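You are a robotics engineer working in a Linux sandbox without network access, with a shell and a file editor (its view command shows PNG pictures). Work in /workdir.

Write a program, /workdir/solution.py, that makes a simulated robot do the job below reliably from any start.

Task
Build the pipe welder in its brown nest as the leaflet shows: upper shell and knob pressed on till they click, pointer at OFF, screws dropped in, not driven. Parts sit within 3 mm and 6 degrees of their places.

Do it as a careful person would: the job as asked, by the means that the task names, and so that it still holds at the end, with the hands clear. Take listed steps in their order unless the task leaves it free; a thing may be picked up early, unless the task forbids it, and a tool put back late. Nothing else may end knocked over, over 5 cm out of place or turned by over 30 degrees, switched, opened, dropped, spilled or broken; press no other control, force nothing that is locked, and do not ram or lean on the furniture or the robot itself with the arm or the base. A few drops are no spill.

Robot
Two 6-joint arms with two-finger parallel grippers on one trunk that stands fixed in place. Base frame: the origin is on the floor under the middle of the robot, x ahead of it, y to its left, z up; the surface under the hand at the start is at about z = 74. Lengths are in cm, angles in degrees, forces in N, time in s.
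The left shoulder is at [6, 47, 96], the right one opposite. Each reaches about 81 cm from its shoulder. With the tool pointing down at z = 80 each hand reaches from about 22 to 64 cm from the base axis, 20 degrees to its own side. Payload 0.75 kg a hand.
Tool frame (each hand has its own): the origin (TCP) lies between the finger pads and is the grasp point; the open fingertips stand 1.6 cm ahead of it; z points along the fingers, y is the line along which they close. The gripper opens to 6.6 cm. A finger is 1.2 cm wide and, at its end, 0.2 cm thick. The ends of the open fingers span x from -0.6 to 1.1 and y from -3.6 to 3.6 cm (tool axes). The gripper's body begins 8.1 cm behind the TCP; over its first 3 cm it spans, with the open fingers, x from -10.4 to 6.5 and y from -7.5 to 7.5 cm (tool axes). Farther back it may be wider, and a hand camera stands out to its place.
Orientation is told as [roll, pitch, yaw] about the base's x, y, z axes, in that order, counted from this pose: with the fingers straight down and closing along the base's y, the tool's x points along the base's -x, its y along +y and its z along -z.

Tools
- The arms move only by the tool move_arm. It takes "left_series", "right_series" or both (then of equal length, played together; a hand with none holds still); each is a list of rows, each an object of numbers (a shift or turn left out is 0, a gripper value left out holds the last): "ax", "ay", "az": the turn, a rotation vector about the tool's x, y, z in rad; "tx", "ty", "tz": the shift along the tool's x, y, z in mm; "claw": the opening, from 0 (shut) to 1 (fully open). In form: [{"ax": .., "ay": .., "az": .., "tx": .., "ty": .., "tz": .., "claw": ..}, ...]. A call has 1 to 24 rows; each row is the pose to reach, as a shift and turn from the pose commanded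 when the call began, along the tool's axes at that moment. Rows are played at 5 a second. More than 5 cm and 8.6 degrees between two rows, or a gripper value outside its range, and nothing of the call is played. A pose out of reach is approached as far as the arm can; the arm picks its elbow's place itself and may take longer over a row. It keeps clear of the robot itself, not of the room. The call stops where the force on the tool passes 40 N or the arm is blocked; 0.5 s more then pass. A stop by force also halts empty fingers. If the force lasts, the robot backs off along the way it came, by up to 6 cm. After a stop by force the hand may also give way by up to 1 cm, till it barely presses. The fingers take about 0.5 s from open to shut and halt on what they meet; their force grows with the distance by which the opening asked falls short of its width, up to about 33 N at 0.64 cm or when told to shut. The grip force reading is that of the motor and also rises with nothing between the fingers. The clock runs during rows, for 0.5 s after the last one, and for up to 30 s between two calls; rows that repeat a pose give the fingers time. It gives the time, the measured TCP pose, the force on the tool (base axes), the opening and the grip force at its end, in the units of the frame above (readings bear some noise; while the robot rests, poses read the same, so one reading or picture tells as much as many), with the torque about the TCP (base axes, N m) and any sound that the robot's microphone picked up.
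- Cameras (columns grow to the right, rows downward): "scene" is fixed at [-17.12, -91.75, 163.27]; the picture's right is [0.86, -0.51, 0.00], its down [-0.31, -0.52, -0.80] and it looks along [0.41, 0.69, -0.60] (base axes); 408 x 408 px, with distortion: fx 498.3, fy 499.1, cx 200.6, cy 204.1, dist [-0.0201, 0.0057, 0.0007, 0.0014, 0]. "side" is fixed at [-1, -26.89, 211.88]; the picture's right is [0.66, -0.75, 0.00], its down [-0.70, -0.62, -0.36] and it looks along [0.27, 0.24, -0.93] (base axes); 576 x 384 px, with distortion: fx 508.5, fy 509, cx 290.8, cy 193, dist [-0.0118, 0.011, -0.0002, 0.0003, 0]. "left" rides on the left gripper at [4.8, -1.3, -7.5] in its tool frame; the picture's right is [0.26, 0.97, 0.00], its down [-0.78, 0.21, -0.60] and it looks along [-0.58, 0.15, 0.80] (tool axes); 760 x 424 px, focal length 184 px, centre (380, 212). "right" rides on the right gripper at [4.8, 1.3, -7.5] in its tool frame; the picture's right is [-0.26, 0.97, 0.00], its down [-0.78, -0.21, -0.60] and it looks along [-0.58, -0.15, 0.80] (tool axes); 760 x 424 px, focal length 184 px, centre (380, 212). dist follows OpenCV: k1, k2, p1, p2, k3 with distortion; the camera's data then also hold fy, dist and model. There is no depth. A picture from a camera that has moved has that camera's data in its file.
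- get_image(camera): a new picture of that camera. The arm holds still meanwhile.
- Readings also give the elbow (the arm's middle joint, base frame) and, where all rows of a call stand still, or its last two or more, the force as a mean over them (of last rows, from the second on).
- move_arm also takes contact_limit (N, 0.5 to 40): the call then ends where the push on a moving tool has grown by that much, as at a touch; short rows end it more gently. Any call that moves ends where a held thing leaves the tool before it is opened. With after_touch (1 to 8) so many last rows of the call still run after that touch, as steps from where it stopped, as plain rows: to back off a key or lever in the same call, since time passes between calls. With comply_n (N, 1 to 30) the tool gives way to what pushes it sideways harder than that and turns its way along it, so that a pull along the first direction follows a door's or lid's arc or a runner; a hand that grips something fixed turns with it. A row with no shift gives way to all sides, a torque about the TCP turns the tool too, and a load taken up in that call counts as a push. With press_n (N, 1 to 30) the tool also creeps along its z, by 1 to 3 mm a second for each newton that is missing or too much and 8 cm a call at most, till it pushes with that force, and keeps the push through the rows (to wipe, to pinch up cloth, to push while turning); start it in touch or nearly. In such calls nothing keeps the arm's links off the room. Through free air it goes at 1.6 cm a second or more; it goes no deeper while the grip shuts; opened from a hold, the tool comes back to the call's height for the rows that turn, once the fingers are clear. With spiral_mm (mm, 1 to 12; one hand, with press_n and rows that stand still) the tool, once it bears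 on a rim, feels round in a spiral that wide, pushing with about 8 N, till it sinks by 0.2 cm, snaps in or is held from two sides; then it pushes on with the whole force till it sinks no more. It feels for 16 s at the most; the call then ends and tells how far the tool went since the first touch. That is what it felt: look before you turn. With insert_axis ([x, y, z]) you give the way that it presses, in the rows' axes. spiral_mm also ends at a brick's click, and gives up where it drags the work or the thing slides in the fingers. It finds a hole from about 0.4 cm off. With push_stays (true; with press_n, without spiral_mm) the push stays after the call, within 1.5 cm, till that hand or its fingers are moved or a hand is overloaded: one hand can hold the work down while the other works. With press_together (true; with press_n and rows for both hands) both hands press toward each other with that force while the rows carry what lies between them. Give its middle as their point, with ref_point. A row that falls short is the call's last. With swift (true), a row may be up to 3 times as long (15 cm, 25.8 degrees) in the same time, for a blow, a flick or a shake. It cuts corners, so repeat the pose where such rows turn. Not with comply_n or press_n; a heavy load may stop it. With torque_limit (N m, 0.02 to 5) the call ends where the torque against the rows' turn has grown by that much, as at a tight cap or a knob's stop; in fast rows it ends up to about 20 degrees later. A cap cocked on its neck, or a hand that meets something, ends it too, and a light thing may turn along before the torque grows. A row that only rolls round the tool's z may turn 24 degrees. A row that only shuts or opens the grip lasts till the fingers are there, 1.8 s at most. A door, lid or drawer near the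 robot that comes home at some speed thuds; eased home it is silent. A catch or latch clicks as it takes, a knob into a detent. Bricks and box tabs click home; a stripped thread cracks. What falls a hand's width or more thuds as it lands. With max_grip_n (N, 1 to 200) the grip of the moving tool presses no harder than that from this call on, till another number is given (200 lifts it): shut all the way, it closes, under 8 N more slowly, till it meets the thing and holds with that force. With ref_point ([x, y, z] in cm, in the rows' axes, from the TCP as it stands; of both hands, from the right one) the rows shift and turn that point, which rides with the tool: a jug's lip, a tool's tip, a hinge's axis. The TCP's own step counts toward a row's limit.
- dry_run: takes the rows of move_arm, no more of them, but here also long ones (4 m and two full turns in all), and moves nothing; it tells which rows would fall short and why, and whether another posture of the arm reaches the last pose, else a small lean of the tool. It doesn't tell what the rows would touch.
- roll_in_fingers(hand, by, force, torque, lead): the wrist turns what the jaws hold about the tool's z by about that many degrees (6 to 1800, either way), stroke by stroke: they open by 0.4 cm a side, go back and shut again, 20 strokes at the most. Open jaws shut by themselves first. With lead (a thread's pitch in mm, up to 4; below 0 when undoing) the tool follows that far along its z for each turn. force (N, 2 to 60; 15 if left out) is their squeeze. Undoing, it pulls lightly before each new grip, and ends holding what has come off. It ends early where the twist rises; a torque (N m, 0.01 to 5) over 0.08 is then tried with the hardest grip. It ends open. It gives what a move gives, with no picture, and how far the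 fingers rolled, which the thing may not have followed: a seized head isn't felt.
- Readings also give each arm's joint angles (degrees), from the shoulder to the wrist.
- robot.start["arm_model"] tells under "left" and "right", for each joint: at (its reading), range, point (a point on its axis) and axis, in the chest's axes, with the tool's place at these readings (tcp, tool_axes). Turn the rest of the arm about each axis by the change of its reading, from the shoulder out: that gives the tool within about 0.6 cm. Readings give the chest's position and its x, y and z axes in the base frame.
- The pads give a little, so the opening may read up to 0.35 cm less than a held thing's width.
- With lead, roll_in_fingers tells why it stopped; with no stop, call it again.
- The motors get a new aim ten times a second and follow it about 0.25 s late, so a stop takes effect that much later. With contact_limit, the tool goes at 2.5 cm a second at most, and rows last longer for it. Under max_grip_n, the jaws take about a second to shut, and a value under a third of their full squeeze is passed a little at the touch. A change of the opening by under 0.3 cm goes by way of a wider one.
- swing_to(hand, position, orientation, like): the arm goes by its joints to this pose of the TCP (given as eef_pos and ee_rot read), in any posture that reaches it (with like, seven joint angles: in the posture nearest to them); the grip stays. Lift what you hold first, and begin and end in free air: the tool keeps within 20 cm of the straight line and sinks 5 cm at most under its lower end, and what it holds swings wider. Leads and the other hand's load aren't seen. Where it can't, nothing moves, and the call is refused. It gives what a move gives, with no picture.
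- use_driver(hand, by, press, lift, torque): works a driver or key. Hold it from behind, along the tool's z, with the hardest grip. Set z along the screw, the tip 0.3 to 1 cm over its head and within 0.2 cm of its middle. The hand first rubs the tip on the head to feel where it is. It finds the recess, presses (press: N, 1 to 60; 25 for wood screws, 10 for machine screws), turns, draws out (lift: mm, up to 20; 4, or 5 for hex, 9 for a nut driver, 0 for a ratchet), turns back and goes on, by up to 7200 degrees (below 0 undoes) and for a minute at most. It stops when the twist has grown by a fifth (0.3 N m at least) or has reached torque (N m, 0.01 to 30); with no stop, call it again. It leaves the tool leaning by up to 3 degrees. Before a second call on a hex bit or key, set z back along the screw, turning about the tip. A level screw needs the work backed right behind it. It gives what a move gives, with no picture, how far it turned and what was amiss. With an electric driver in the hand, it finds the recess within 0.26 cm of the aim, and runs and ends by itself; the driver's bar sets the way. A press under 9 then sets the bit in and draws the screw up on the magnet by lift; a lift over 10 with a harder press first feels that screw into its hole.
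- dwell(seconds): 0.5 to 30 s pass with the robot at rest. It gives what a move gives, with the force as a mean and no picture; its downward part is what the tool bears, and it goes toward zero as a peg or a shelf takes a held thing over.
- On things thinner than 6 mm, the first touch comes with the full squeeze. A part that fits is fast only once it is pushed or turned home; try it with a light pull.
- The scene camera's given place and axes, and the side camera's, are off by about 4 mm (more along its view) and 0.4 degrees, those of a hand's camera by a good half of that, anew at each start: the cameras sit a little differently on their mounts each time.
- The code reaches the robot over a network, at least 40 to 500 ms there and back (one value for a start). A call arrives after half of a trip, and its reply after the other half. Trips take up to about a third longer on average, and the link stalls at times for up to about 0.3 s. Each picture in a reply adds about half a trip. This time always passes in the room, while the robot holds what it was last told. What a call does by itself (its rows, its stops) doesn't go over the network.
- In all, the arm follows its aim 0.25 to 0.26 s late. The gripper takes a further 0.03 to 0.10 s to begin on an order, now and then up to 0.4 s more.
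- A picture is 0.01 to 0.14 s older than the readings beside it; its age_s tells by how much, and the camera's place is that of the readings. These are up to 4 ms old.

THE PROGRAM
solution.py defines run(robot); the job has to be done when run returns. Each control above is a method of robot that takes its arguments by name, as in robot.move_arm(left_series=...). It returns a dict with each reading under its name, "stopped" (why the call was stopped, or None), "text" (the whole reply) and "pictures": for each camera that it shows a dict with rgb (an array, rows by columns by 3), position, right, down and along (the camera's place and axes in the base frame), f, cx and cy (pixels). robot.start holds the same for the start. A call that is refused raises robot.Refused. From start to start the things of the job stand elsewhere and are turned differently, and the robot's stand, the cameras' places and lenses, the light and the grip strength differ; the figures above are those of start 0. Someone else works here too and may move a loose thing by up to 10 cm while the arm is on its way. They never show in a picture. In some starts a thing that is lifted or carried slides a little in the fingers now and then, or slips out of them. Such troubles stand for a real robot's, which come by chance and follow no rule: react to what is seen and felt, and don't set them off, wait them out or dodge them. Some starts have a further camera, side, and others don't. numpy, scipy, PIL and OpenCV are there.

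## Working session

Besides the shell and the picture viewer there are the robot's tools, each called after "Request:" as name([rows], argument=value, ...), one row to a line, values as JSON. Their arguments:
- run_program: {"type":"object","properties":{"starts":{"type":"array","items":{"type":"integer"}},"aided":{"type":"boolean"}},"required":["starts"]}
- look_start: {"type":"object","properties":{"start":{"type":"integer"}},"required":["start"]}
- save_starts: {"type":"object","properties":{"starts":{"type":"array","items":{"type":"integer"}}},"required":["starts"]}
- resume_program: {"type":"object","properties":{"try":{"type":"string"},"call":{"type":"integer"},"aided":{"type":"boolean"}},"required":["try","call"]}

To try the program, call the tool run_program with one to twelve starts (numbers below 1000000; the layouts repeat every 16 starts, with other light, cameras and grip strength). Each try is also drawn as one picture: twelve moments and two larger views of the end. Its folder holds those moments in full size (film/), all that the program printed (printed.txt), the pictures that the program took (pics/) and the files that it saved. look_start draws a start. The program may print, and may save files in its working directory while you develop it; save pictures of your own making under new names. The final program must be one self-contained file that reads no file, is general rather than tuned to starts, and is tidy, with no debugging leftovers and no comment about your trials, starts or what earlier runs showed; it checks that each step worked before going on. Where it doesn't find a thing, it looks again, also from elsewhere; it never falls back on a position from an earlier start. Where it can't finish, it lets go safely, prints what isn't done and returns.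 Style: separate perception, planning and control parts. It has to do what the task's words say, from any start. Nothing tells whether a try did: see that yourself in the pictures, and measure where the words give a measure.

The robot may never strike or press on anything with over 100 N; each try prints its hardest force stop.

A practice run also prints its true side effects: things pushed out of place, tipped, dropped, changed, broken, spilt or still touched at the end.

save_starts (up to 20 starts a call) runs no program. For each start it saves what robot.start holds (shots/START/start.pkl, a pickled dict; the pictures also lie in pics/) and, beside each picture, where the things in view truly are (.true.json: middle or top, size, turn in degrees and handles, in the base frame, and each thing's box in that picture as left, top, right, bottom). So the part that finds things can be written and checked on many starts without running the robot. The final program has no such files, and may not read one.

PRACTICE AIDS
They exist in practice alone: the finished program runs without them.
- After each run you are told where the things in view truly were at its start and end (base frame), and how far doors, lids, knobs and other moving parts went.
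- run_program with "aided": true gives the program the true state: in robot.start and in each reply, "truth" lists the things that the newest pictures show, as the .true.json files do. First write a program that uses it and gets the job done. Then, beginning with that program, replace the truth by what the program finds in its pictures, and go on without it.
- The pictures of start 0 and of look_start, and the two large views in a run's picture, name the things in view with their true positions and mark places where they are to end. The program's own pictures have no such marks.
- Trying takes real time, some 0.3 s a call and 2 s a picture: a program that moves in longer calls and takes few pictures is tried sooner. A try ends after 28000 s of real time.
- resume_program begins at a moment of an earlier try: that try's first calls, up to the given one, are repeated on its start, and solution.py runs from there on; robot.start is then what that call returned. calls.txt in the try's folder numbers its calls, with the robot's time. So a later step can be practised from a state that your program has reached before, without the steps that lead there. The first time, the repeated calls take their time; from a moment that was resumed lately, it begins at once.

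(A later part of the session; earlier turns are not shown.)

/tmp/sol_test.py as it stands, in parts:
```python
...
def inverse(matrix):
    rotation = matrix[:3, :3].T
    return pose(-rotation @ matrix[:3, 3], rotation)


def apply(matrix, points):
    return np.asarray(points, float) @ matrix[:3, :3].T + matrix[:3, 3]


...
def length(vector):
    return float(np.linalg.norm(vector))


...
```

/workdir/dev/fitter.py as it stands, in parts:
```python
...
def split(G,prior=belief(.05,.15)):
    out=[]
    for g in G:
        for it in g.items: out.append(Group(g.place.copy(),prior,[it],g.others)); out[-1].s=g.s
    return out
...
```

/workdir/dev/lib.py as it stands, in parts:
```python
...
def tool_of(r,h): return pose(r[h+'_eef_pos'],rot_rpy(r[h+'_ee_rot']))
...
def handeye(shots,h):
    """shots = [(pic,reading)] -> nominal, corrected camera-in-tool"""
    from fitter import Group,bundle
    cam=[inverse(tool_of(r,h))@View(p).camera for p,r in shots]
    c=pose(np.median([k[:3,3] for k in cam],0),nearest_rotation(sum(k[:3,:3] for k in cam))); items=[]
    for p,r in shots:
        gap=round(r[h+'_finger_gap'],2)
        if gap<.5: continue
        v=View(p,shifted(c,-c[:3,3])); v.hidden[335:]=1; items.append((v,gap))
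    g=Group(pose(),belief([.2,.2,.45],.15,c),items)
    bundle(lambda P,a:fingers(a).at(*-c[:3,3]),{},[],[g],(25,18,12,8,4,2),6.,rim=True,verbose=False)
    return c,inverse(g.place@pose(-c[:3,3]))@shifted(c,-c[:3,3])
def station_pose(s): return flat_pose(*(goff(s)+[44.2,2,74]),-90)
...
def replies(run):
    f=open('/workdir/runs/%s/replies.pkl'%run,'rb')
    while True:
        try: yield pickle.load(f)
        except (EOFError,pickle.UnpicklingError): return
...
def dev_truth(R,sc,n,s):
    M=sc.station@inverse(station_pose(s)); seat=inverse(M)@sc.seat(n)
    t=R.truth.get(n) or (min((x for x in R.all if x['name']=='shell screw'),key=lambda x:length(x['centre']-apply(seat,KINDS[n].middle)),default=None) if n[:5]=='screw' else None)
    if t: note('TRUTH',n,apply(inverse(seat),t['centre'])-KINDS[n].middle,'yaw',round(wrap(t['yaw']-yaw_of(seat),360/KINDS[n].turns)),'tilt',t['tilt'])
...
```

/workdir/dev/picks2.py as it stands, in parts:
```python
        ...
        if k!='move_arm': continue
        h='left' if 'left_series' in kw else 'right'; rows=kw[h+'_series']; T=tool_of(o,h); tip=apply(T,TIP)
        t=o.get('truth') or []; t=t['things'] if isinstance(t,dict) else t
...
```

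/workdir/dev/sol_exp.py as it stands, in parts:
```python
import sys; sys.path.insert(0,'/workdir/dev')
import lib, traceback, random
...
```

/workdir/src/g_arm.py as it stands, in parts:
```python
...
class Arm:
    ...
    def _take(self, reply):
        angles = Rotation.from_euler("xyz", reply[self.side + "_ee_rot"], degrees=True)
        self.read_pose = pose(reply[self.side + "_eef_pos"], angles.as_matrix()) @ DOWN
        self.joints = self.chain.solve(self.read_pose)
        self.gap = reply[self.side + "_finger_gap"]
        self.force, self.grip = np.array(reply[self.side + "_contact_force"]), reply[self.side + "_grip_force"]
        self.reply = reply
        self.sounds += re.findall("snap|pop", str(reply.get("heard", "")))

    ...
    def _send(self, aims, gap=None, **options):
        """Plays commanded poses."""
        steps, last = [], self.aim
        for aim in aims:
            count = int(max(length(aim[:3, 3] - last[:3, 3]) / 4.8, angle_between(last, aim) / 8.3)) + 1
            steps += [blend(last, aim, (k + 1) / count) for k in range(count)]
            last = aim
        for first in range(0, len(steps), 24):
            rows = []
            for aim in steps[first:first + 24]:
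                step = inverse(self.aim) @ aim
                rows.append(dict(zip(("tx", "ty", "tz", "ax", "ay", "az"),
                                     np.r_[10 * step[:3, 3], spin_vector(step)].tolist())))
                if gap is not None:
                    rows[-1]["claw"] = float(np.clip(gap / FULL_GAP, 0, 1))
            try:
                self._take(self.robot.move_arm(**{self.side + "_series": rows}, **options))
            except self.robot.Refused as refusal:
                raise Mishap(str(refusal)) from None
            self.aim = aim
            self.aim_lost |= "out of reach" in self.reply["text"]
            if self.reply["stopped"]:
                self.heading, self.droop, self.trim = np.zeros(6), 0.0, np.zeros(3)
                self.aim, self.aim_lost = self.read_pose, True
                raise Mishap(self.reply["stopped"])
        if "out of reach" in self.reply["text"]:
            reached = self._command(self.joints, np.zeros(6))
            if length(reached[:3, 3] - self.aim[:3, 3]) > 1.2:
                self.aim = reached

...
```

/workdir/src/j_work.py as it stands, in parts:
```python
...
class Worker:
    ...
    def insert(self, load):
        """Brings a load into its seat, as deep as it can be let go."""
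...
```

```bash
cd /workdir; cat > /tmp/wd.py <<'EOF'
import sys; sys.path.insert(0,'/workdir/dev')
from lib import *
def show(s,a,b):
    run='033_start%d'%s if s>67 else '032_start%d'%s; M=inverse(station_pose(s)); n=-1; home=None; out=[]; last=None
    for k,kw,o in replies(run):
        if o is None: continue
        n+=1
        if n<a: continue
        if n>b: break
        if k!='move_arm': continue
        h='left' if 'left_series' in kw else 'right'; rows=kw[h+'_series']
        t=o.get('truth'); t=t['things'] if isinstance(t,dict) else t or []
        T=M@tool_of(o,h); tip=apply(T,TIP); S=[(apply(M,x['centre']),x['tilt']) for x in t if x['name']=='shell screw']
        if not S: continue
        if home is None:
            c=min(S,key=lambda x:length(x[0]-tip))[0]; home=np.array([round(c[0]/3.5)*3.5,13.5,1.7]); t0=tip; print('==',run,h,'tool x',T[:2,0].round(2))
        c,tilt=min(S,key=lambda x:length(x[0]-home)); c=c-home
        print(n,'' if rows[-1].get('claw') is None else 'claw%.2f'%(rows[-1]['claw']*6.6),'tip',(tip-t0).round(2),'scr',c.round(1),tilt,'F',(M[:3,:3]@o[h+'_contact_force']).round(0),'gap',o[h+'_finger_gap'],round(o[h+'_grip_force']),'STOP' if o['stopped'] else '')
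np.set_printoptions(suppress=True)
for a in sys.argv[1:]: show(*map(int,a.split(',')))
EOF
python /tmp/wd.py 68,360,369 70,30,39 70,49,59 72,227,238 74,35,45 74,161,172 74,214,234 76,51,59 76,195,217
```

```text
== 033_start68 right tool x [ 0.7  -0.61]
360 claw0.56 tip [0. 0. 0.] scr [0. 0. 0.] 1 F [ 6. -9.  0.] gap 0.59 0 
361 claw0.08 tip [-0.08 -0.04 -0.07] scr [-0.1  0.1  0.1] 2 F [-2.  3.  2.] gap 0.42 26 
362  tip [ 0.02 -0.14  0.06] scr [-0.2  0.2  0.1] 2 F [-5.  6. -5.] gap 0.45 26 
363  tip [ 0.   -0.17  0.13] scr [-0.2  0.2  0.1] 1 F [-1.  0. -5.] gap 0.45 26 
364  tip [-0.02 -0.21  0.27] scr [-0.3  0.2  0.2] 1 F [ 1. -2. -7.] gap 0.45 27 
365  tip [-0.13 -0.16  0.44] scr [-0.3  0.2  0.2] 1 F [-7.  8. -7.] gap 0.45 26 
366 claw0.00 tip [-0.21 -0.08  0.57] scr [-0.4  0.2  0.2] 1 F [-5.  6. -6.] gap 0.45 27 
367  tip [-0.2  -0.11  0.69] scr [-0.4  0.2  0.2] 1 F [-12.  18. -10.] gap 0.42 27 
368  tip [-0.37  0.17  2.  ] scr [-0.3  0.2  0.3] 1 F [0. 1. 1.] gap 0.0 20 STOP
369  tip [-0.66  0.7   6.11] scr [-0.3  0.2  0.3] 1 F [-1.  1. -4.] gap 0.0 20 
== 033_start70 left tool x [-0.27 -0.79]
30  tip [0. 0. 0.] scr [0. 0. 0.] 0 F [-1. -1.  0.] gap 1.6 0 
31 claw0.08 tip [ 0.02 -0.07  0.01] scr [0.2 0.2 0.1] 0 F [-3. -3.  1.] gap 0.43 34 
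32  tip [ 0.01 -0.15  0.09] scr [0.2 0.2 0.1] 0 F [ 7.  5. -6.] gap 0.42 33 
33  tip [-0.02 -0.16  0.13] scr [0.2 0.2 0.1] 0 F [ 5.  3. -6.] gap 0.43 33 
34  tip [-0.07 -0.26  0.22] scr [0.2 0.2 0.1] 0 F [ 6.  4. -9.] gap 0.42 33 
35 claw0.00 tip [-0.08 -0.3   0.35] scr [0.2 0.2 0.2] 1 F [ 2.  2. -7.] gap 0.43 33 
36  tip [-0.02 -0.2   0.52] scr [0.2 0.2 0.2] 1 F [-1. -2. -7.] gap 0.42 34 
37  tip [-0.01 -0.13  0.83] scr [0.2 0.2 0.2] 1 F [-2. -4. -4.] gap 0.35 33 
38  tip [0.18 0.25 1.64] scr [0.2 0.2 0.2] 1 F [ 1.  2. -0.] gap 0.0 26 STOP
39  tip [0.48 0.59 6.28] scr [0.2 0.2 0.2] 1 F [ 1. -0. -4.] gap 0.0 26 
== 033_start70 left tool x [-0.67 -0.6 ]
49 claw1.60 tip [0. 0. 0.] scr [0.2 0.2 0.2] 1 F [-4. -4.  2.] gap 1.58 0 
50  tip [ 0.04 -0.   -0.28] scr [0.2 0.2 0.2] 1 F [-6. -6.  2.] gap 1.58 0 
51  tip [ 0.18  0.24 -0.18] scr [0.2 0.2 0.2] 1 F [-2. -2.  1.] gap 1.58 0 
52  tip [ 0.09  0.11 -0.31] scr [0.2 0.2 0.2] 1 F [-1. -0.  0.] gap 1.58 0 
53  tip [ 0.1   0.   -0.33] scr [0.2 0.2 0.2] 1 F [-0. -1.  2.] gap 1.58 0 
54  tip [-0.03  0.03 -0.37] scr [0.2 0.2 0.2] 1 F [-2. -1.  1.] gap 1.58 0 
55 claw0.20 tip [-0.01  0.03 -0.36] scr [0.  0.  0.3] 3 F [-2. -2.  1.] gap 0.43 14 
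56  tip [-0.02  0.08  0.01] scr [0.  0.1 0.6] 3 F [ 4.  5. -5.] gap 0.45 14 
57  tip [-0.04  0.03  0.45] scr [0.  0.  1.1] 3 F [ 1.  1. -4.] gap 0.45 14 
58  tip [-0.    0.07  0.88] scr [0.  0.1 1.5] 3 F [ 4.  4. -4.] gap 0.45 14 
59  tip [-0.02  0.14  2.95] scr [0.  0.1 3.6] 4 F [ 1.  1. -4.] gap 0.45 14 
== 033_start72 right tool x [-0.23 -0.82]
227  tip [0. 0. 0.] scr [0.1 0.  0. ] 5 F [ 3. -2.  0.] gap 1.56 0 
228 claw0.08 tip [0.08 0.12 0.03] scr [-0.1 -0.2  0.1] 8 F [0. 0. 0.] gap 0.46 32 
229  tip [0.18 0.05 0.17] scr [-0.1 -0.2  0.2] 11 F [-2.  1. -4.] gap 0.44 33 
230  tip [ 0.19 -0.    0.28] scr [-0.1 -0.2  0.2] 11 F [-1.  0. -6.] gap 0.46 34 
231  tip [0.18 0.04 0.46] scr [-0.1 -0.2  0.2] 11 F [-4.  2. -6.] gap 0.44 33 
232  tip [0.21 0.05 0.63] scr [ 0.  -0.2  0.3] 11 F [-4.  3. -9.] gap 0.44 33 
233 claw0.00 tip [0.25 0.1  0.74] scr [ 0.  -0.2  0.3] 12 F [ -5.  10. -11.] gap 0.44 33 
234  tip [0.25 0.08 0.9 ] scr [ 0.  -0.2  0.3] 12 F [ -4.  10. -16.] gap 0.44 32 
235 claw0.00 tip [0.23 0.12 1.13] scr [ 0.  -0.2  0.3] 11 F [-2.  0. -6.] gap 0.44 33 
236  tip [-0.06  0.49  1.99] scr [-1.1 -0.2  0.5] 6 F [-2.  1. -3.] gap 0.0 26 
237  tip [-0.21  0.46  1.98] scr [-2.6 -0.3  0.4] 3 F [-1.  2. -0.] gap 0.0 26 STOP
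238  tip [-0.48  0.85  5.91] scr [-3.1 -0.2  0.5] 1 F [ 0.  1. -4.] gap 0.0 26 
== 033_start74 left tool x [-0.65 -0.55]
35  tip [0. 0. 0.] scr [0. 0. 0.] 0 F [2. 2. 0.] gap 1.62 0 
36 claw0.08 tip [-0.12  0.19  0.06] scr [-0.3 -0.2  0.1] 3 F [-0. -1.  0.] gap 0.43 34 
37  tip [-0.22  0.08  0.19] scr [-0.3 -0.2  0.1] 2 F [-1. -8. -1.] gap 0.46 33 
38  tip [-0.23  0.07  0.3 ] scr [-0.3 -0.2  0.2] 2 F [ 4.  6. -7.] gap 0.43 33 
39 claw0.00 tip [-0.21  0.1   0.45] scr [-0.3 -0.2  0.2] 2 F [ 5.  5. -7.] gap 0.43 32 
40  tip [-0.21  0.14  0.54] scr [-0.4 -0.2  0.2] 3 F [ 2.  2. -5.] gap 0.43 33 
41  tip [-0.19  0.12  0.74] scr [-0.4 -0.2  0.3] 3 F [ 7.  8. -6.] gap 0.46 33 
42  tip [-0.18  0.09  0.98] scr [-0.4 -0.2  0.3] 2 F [ 4.  5. -8.] gap 0.46 33 
43  tip [-0.24  0.2   1.28] scr [-0.4 -0.2  0.4] 5 F [ 4.  6. -7.] gap 0.4 33 
44  tip [0.27 0.3  2.48] scr [-0.4 -0.2  0.4] 6 F [1. 1. 1.] gap 0.0 24 STOP
45  tip [0.68 0.71 6.24] scr [-0.4 -0.2  0.4] 6 F [ 0.  1. -4.] gap 0.0 24 
== 033_start74 right tool x [ 0.54 -0.65]
161 claw0.56 tip [0. 0. 0.] scr [0.  0.  0.1] 3 F [-2.  2.  1.] gap 0.56 2 
162 claw0.20 tip [ 0.   -0.02 -0.04] scr [ 0.2 -0.2  0.2] 4 F [ 1. -4.  4.] gap 0.49 15 
163  tip [ 0.15 -0.15  0.07] scr [ 0.1 -0.2  0.2] 1 F [ 4. -4. -4.] gap 0.49 14 
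164  tip [ 0.11 -0.11  0.14] scr [ 0.1 -0.2  0.2] 1 F [-1. -1. -6.] gap 0.46 14 
165  tip [ 0.08 -0.09  0.3 ] scr [ 0.1 -0.2  0.2] 1 F [ 4. -6. -8.] gap 0.46 14 
166 claw0.00 tip [-0.01  0.02  0.51] scr [ 0.1 -0.2  0.3] 0 F [-1.  2. -6.] gap 0.43 33 
167  tip [-0.04  0.05  0.64] scr [ 0.1 -0.2  0.3] 0 F [-8. 12. -8.] gap 0.46 32 
168  tip [0.02 0.03 0.79] scr [ 0.2 -0.2  0.4] 1 F [-8. 10. -8.] gap 0.43 33 
169  tip [ 0.1  -0.07  0.97] scr [ 0.2 -0.2  0.4] 0 F [-13.  14.  -8.] gap 0.43 32 
170  tip [ 0.26 -0.14  1.12] scr [ 0.2 -0.2  0.5] 3 F [ 1.  1. -7.] gap 0.4 32 
171  tip [-0.5   0.2   2.72] scr [0. 0. 0.] 4 F [ 1. -1. -1.] gap 0.0 26 STOP
172  tip [-0.77  0.55  6.32] scr [0. 0. 0.] 4 F [-1.  2. -4.] gap 0.0 26 
== 033_start74 right tool x [ 0.54 -0.66]
214 claw0.20 tip [0. 0. 0.] scr [0.  0.  0.1] 3 F [-1.  1.  0.] gap 0.49 7 
215 claw0.20 tip [ 0.13  0.13 -0.  ] scr [ 0.3 -0.1  0.1] 1 F [-0.  0. -0.] gap 0.49 11 
216  tip [ 0.28 -0.01  0.06] scr [ 0.3 -0.1  0.1] 2 F [-1.  2. -6.] gap 0.49 16 
217  tip [0.23 0.01 0.1 ] scr [ 0.2 -0.1  0.1] 2 F [-6.  9. -8.] gap 0.49 16 
218 claw0.00 tip [0.22 0.01 0.18] scr [ 0.2 -0.1  0.2] 1 F [-3.  3. -7.] gap 0.43 33 
219  tip [0.21 0.01 0.24] scr [ 0.2 -0.1  0.2] 0 F [-3.  5. -7.] gap 0.43 33 
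220  tip [0.17 0.07 0.32] scr [ 0.2 -0.1  0.2] 2 F [-9. 14. -8.] gap 0.43 33 
221  tip [0.19 0.06 0.37] scr [ 0.2 -0.1  0.3] 1 F [ -7.  11. -10.] gap 0.43 33 
222  tip [ 0.28 -0.07  0.39] scr [ 0.2 -0.1  0.3] 0 F [ -3.   5. -10.] gap 0.43 33 
223  tip [ 0.19 -0.02  0.5 ] scr [ 0.2 -0.1  0.4] 3 F [ -7.   7. -13.] gap 0.43 33 
224 claw0.00 tip [0.16 0.04 0.57] scr [ 0.2 -0.1  0.4] 2 F [ -2.   1. -10.] gap 0.43 33 
225  tip [0.17 0.05 0.62] scr [ 0.2 -0.1  0.5] 2 F [ -5.   5. -12.] gap 0.43 33 
226  tip [ 0.2  -0.01  0.73] scr [ 0.2 -0.1  0.5] 2 F [ -3.   6. -12.] gap 0.43 33 
227  tip [0.06 0.1  0.83] scr [ 0.2 -0.1  0.5] 5 F [-10.  13. -12.] gap 0.43 33 
228  tip [0.12 0.05 0.86] scr [ 0.2 -0.1  0.6] 3 F [ -8.  11. -13.] gap 0.43 33 
229  tip [ 0.17 -0.    0.95] scr [ 0.2 -0.1  0.6] 3 F [ -9.  10. -14.] gap 0.43 33 
230  tip [0.15 0.03 1.06] scr [ 0.2 -0.1  0.6] 2 F [-12.  14. -14.] gap 0.43 33 
231  tip [0.14 0.06 1.16] scr [ 0.2 -0.1  0.7] 2 F [-10.  13. -16.] gap 0.43 34 
232  tip [-0.22  1.01  5.49] scr [0.1 0.  0.7] 7 F [-2.  2.  2.] gap 0.0 26 STOP
233  tip [-0.24  1.02  5.5 ] scr [0. 0. 0.] 0 F [-2.  3.  1.] gap 0.0 26 STOP
234  tip [-0.58  1.47  8.06] scr [0. 0. 0.] 0 F [-1.  0. -3.] gap 0.0 26 
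== 033_start76 right tool x [ 0.43 -0.85]
51  tip [0. 0. 0.] scr [0. 0. 0.] 0 F [-0. -1. -1.] gap 1.61 0 
52 claw0.08 tip [-0.09 -0.05  0.03] scr [-0.1  0.2  0.1] 1 F [ 4. -8. -0.] gap 0.38 26 
53  tip [-0.09 -0.06  0.08] scr [-0.1  0.2  0.2] 1 F [-6.  7. -9.] gap 0.38 26 
54 claw0.00 tip [-0.08 -0.04  0.12] scr [-0.1  0.2  0.2] 1 F [-5.  7. -9.] gap 0.38 26 
55  tip [-0.07 -0.04  0.15] scr [-0.1  0.2  0.2] 1 F [ -7.   9. -10.] gap 0.38 26 
56  tip [-0.07 -0.04  0.15] scr [-0.1  0.2  0.2] 1 F [-16.  21. -10.] gap 0.38 26 
57  tip [-0.01 -0.08  1.26] scr [-1.2  0.2  0.2] 7 F [ 0.  2. -4.] gap 0.0 20 
58  tip [-0.11 -0.    1.61] scr [-2.7  0.1  0.3] 6 F [-3.  3.  0.] gap 0.0 20 STOP
59  tip [-0.37  0.48  6.15] scr [-2.4 -0.1  0.9] 2 F [-3.  5. -3.] gap 0.0 20 
== 033_start76 right tool x [ 0.54 -0.62]
195 claw0.56 tip [0. 0. 0.] scr [ 0.6 -0.2  0.5] 13 F [ 2. -0. -0.] gap 0.59 0 
196 claw0.18 tip [-0.06  0.11  0.14] scr [ 0.5 -0.2  0.5] 12 F [-5.  7.  0.] gap 0.35 6 
197  tip [0.08 0.06 0.31] scr [ 0.6 -0.2  0.6] 14 F [-8.  9. -9.] gap 0.38 9 
198 claw0.00 tip [0.08 0.07 0.34] scr [ 0.6 -0.2  0.6] 14 F [-2.  2. -6.] gap 0.32 26 
199  tip [0.07 0.08 0.36] scr [ 0.6 -0.2  0.6] 14 F [-5.  5. -9.] gap 0.32 26 
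200  tip [0.05 0.06 0.37] scr [ 0.6 -0.2  0.6] 13 F [ -3.   4. -12.] gap 0.32 26 
201  tip [0.05 0.07 0.4 ] scr [ 0.6 -0.2  0.7] 13 F [-12.  14. -13.] gap 0.32 26 
202 claw0.00 tip [0.06 0.07 0.41] scr [ 0.6 -0.2  0.7] 13 F [-11.  14. -12.] gap 0.32 26 
203  tip [0.08 0.07 0.44] scr [ 0.6 -0.2  0.7] 13 F [ -8.  10. -12.] gap 0.32 26 
204  tip [0.11 0.06 0.48] scr [ 0.6 -0.2  0.7] 14 F [-15.  17. -17.] gap 0.32 26 
205  tip [0.11 0.08 0.49] scr [ 0.6 -0.2  0.7] 14 F [-16.  20. -13.] gap 0.32 26 
206  tip [0.14 0.06 0.55] scr [ 0.7 -0.2  0.8] 14 F [ -9.  12. -17.] gap 0.32 26 
207  tip [0.16 0.03 0.6 ] scr [ 0.7 -0.2  0.8] 14 F [-10.  15. -23.] gap 0.32 26 
208 claw0.00 tip [0.16 0.05 0.6 ] scr [ 0.7 -0.2  0.8] 14 F [ -8.  12. -19.] gap 0.32 26 
209  tip [0.17 0.04 0.63] scr [ 0.7 -0.2  0.9] 14 F [ -2.   4. -20.] gap 0.32 26 
210  tip [0.16 0.05 0.67] scr [ 0.7 -0.2  0.9] 14 F [ -3.   7. -19.] gap 0.32 26 
211  tip [0.04 0.08 0.7 ] scr [ 0.6 -0.2  0.9] 11 F [  3.  -2. -16.] gap 0.32 26 
212  tip [-0.03  0.1   0.77] scr [ 0.6 -0.2  1. ] 9 F [ -1.   3. -17.] gap 0.32 26 
213  tip [-0.07  0.09  0.81] scr [ 0.6 -0.2  1. ] 8 F [  2.  -0. -19.] gap 0.32 26 
214  tip [-0.11  0.08  0.83] scr [ 0.5 -0.2  1. ] 7 F [ -5.   9. -20.] gap 0.32 26 
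215  tip [-0.09  0.01  0.89] scr [ 0.5 -0.2  1. ] 7 F [ -5.   5. -27.] gap 0.32 26 
216 claw0.00 tip [-0.08  0.02  0.91] scr [ 0.6 -0.2  1.1] 8 F [ -3.   6. -24.] gap 0.32 26 
217 claw0.82 tip [-1.19 -0.13  1.81] scr [ 0.6 -0.2  1.1] 8 F [-14.  18. -11.] gap 0.84 0 
```

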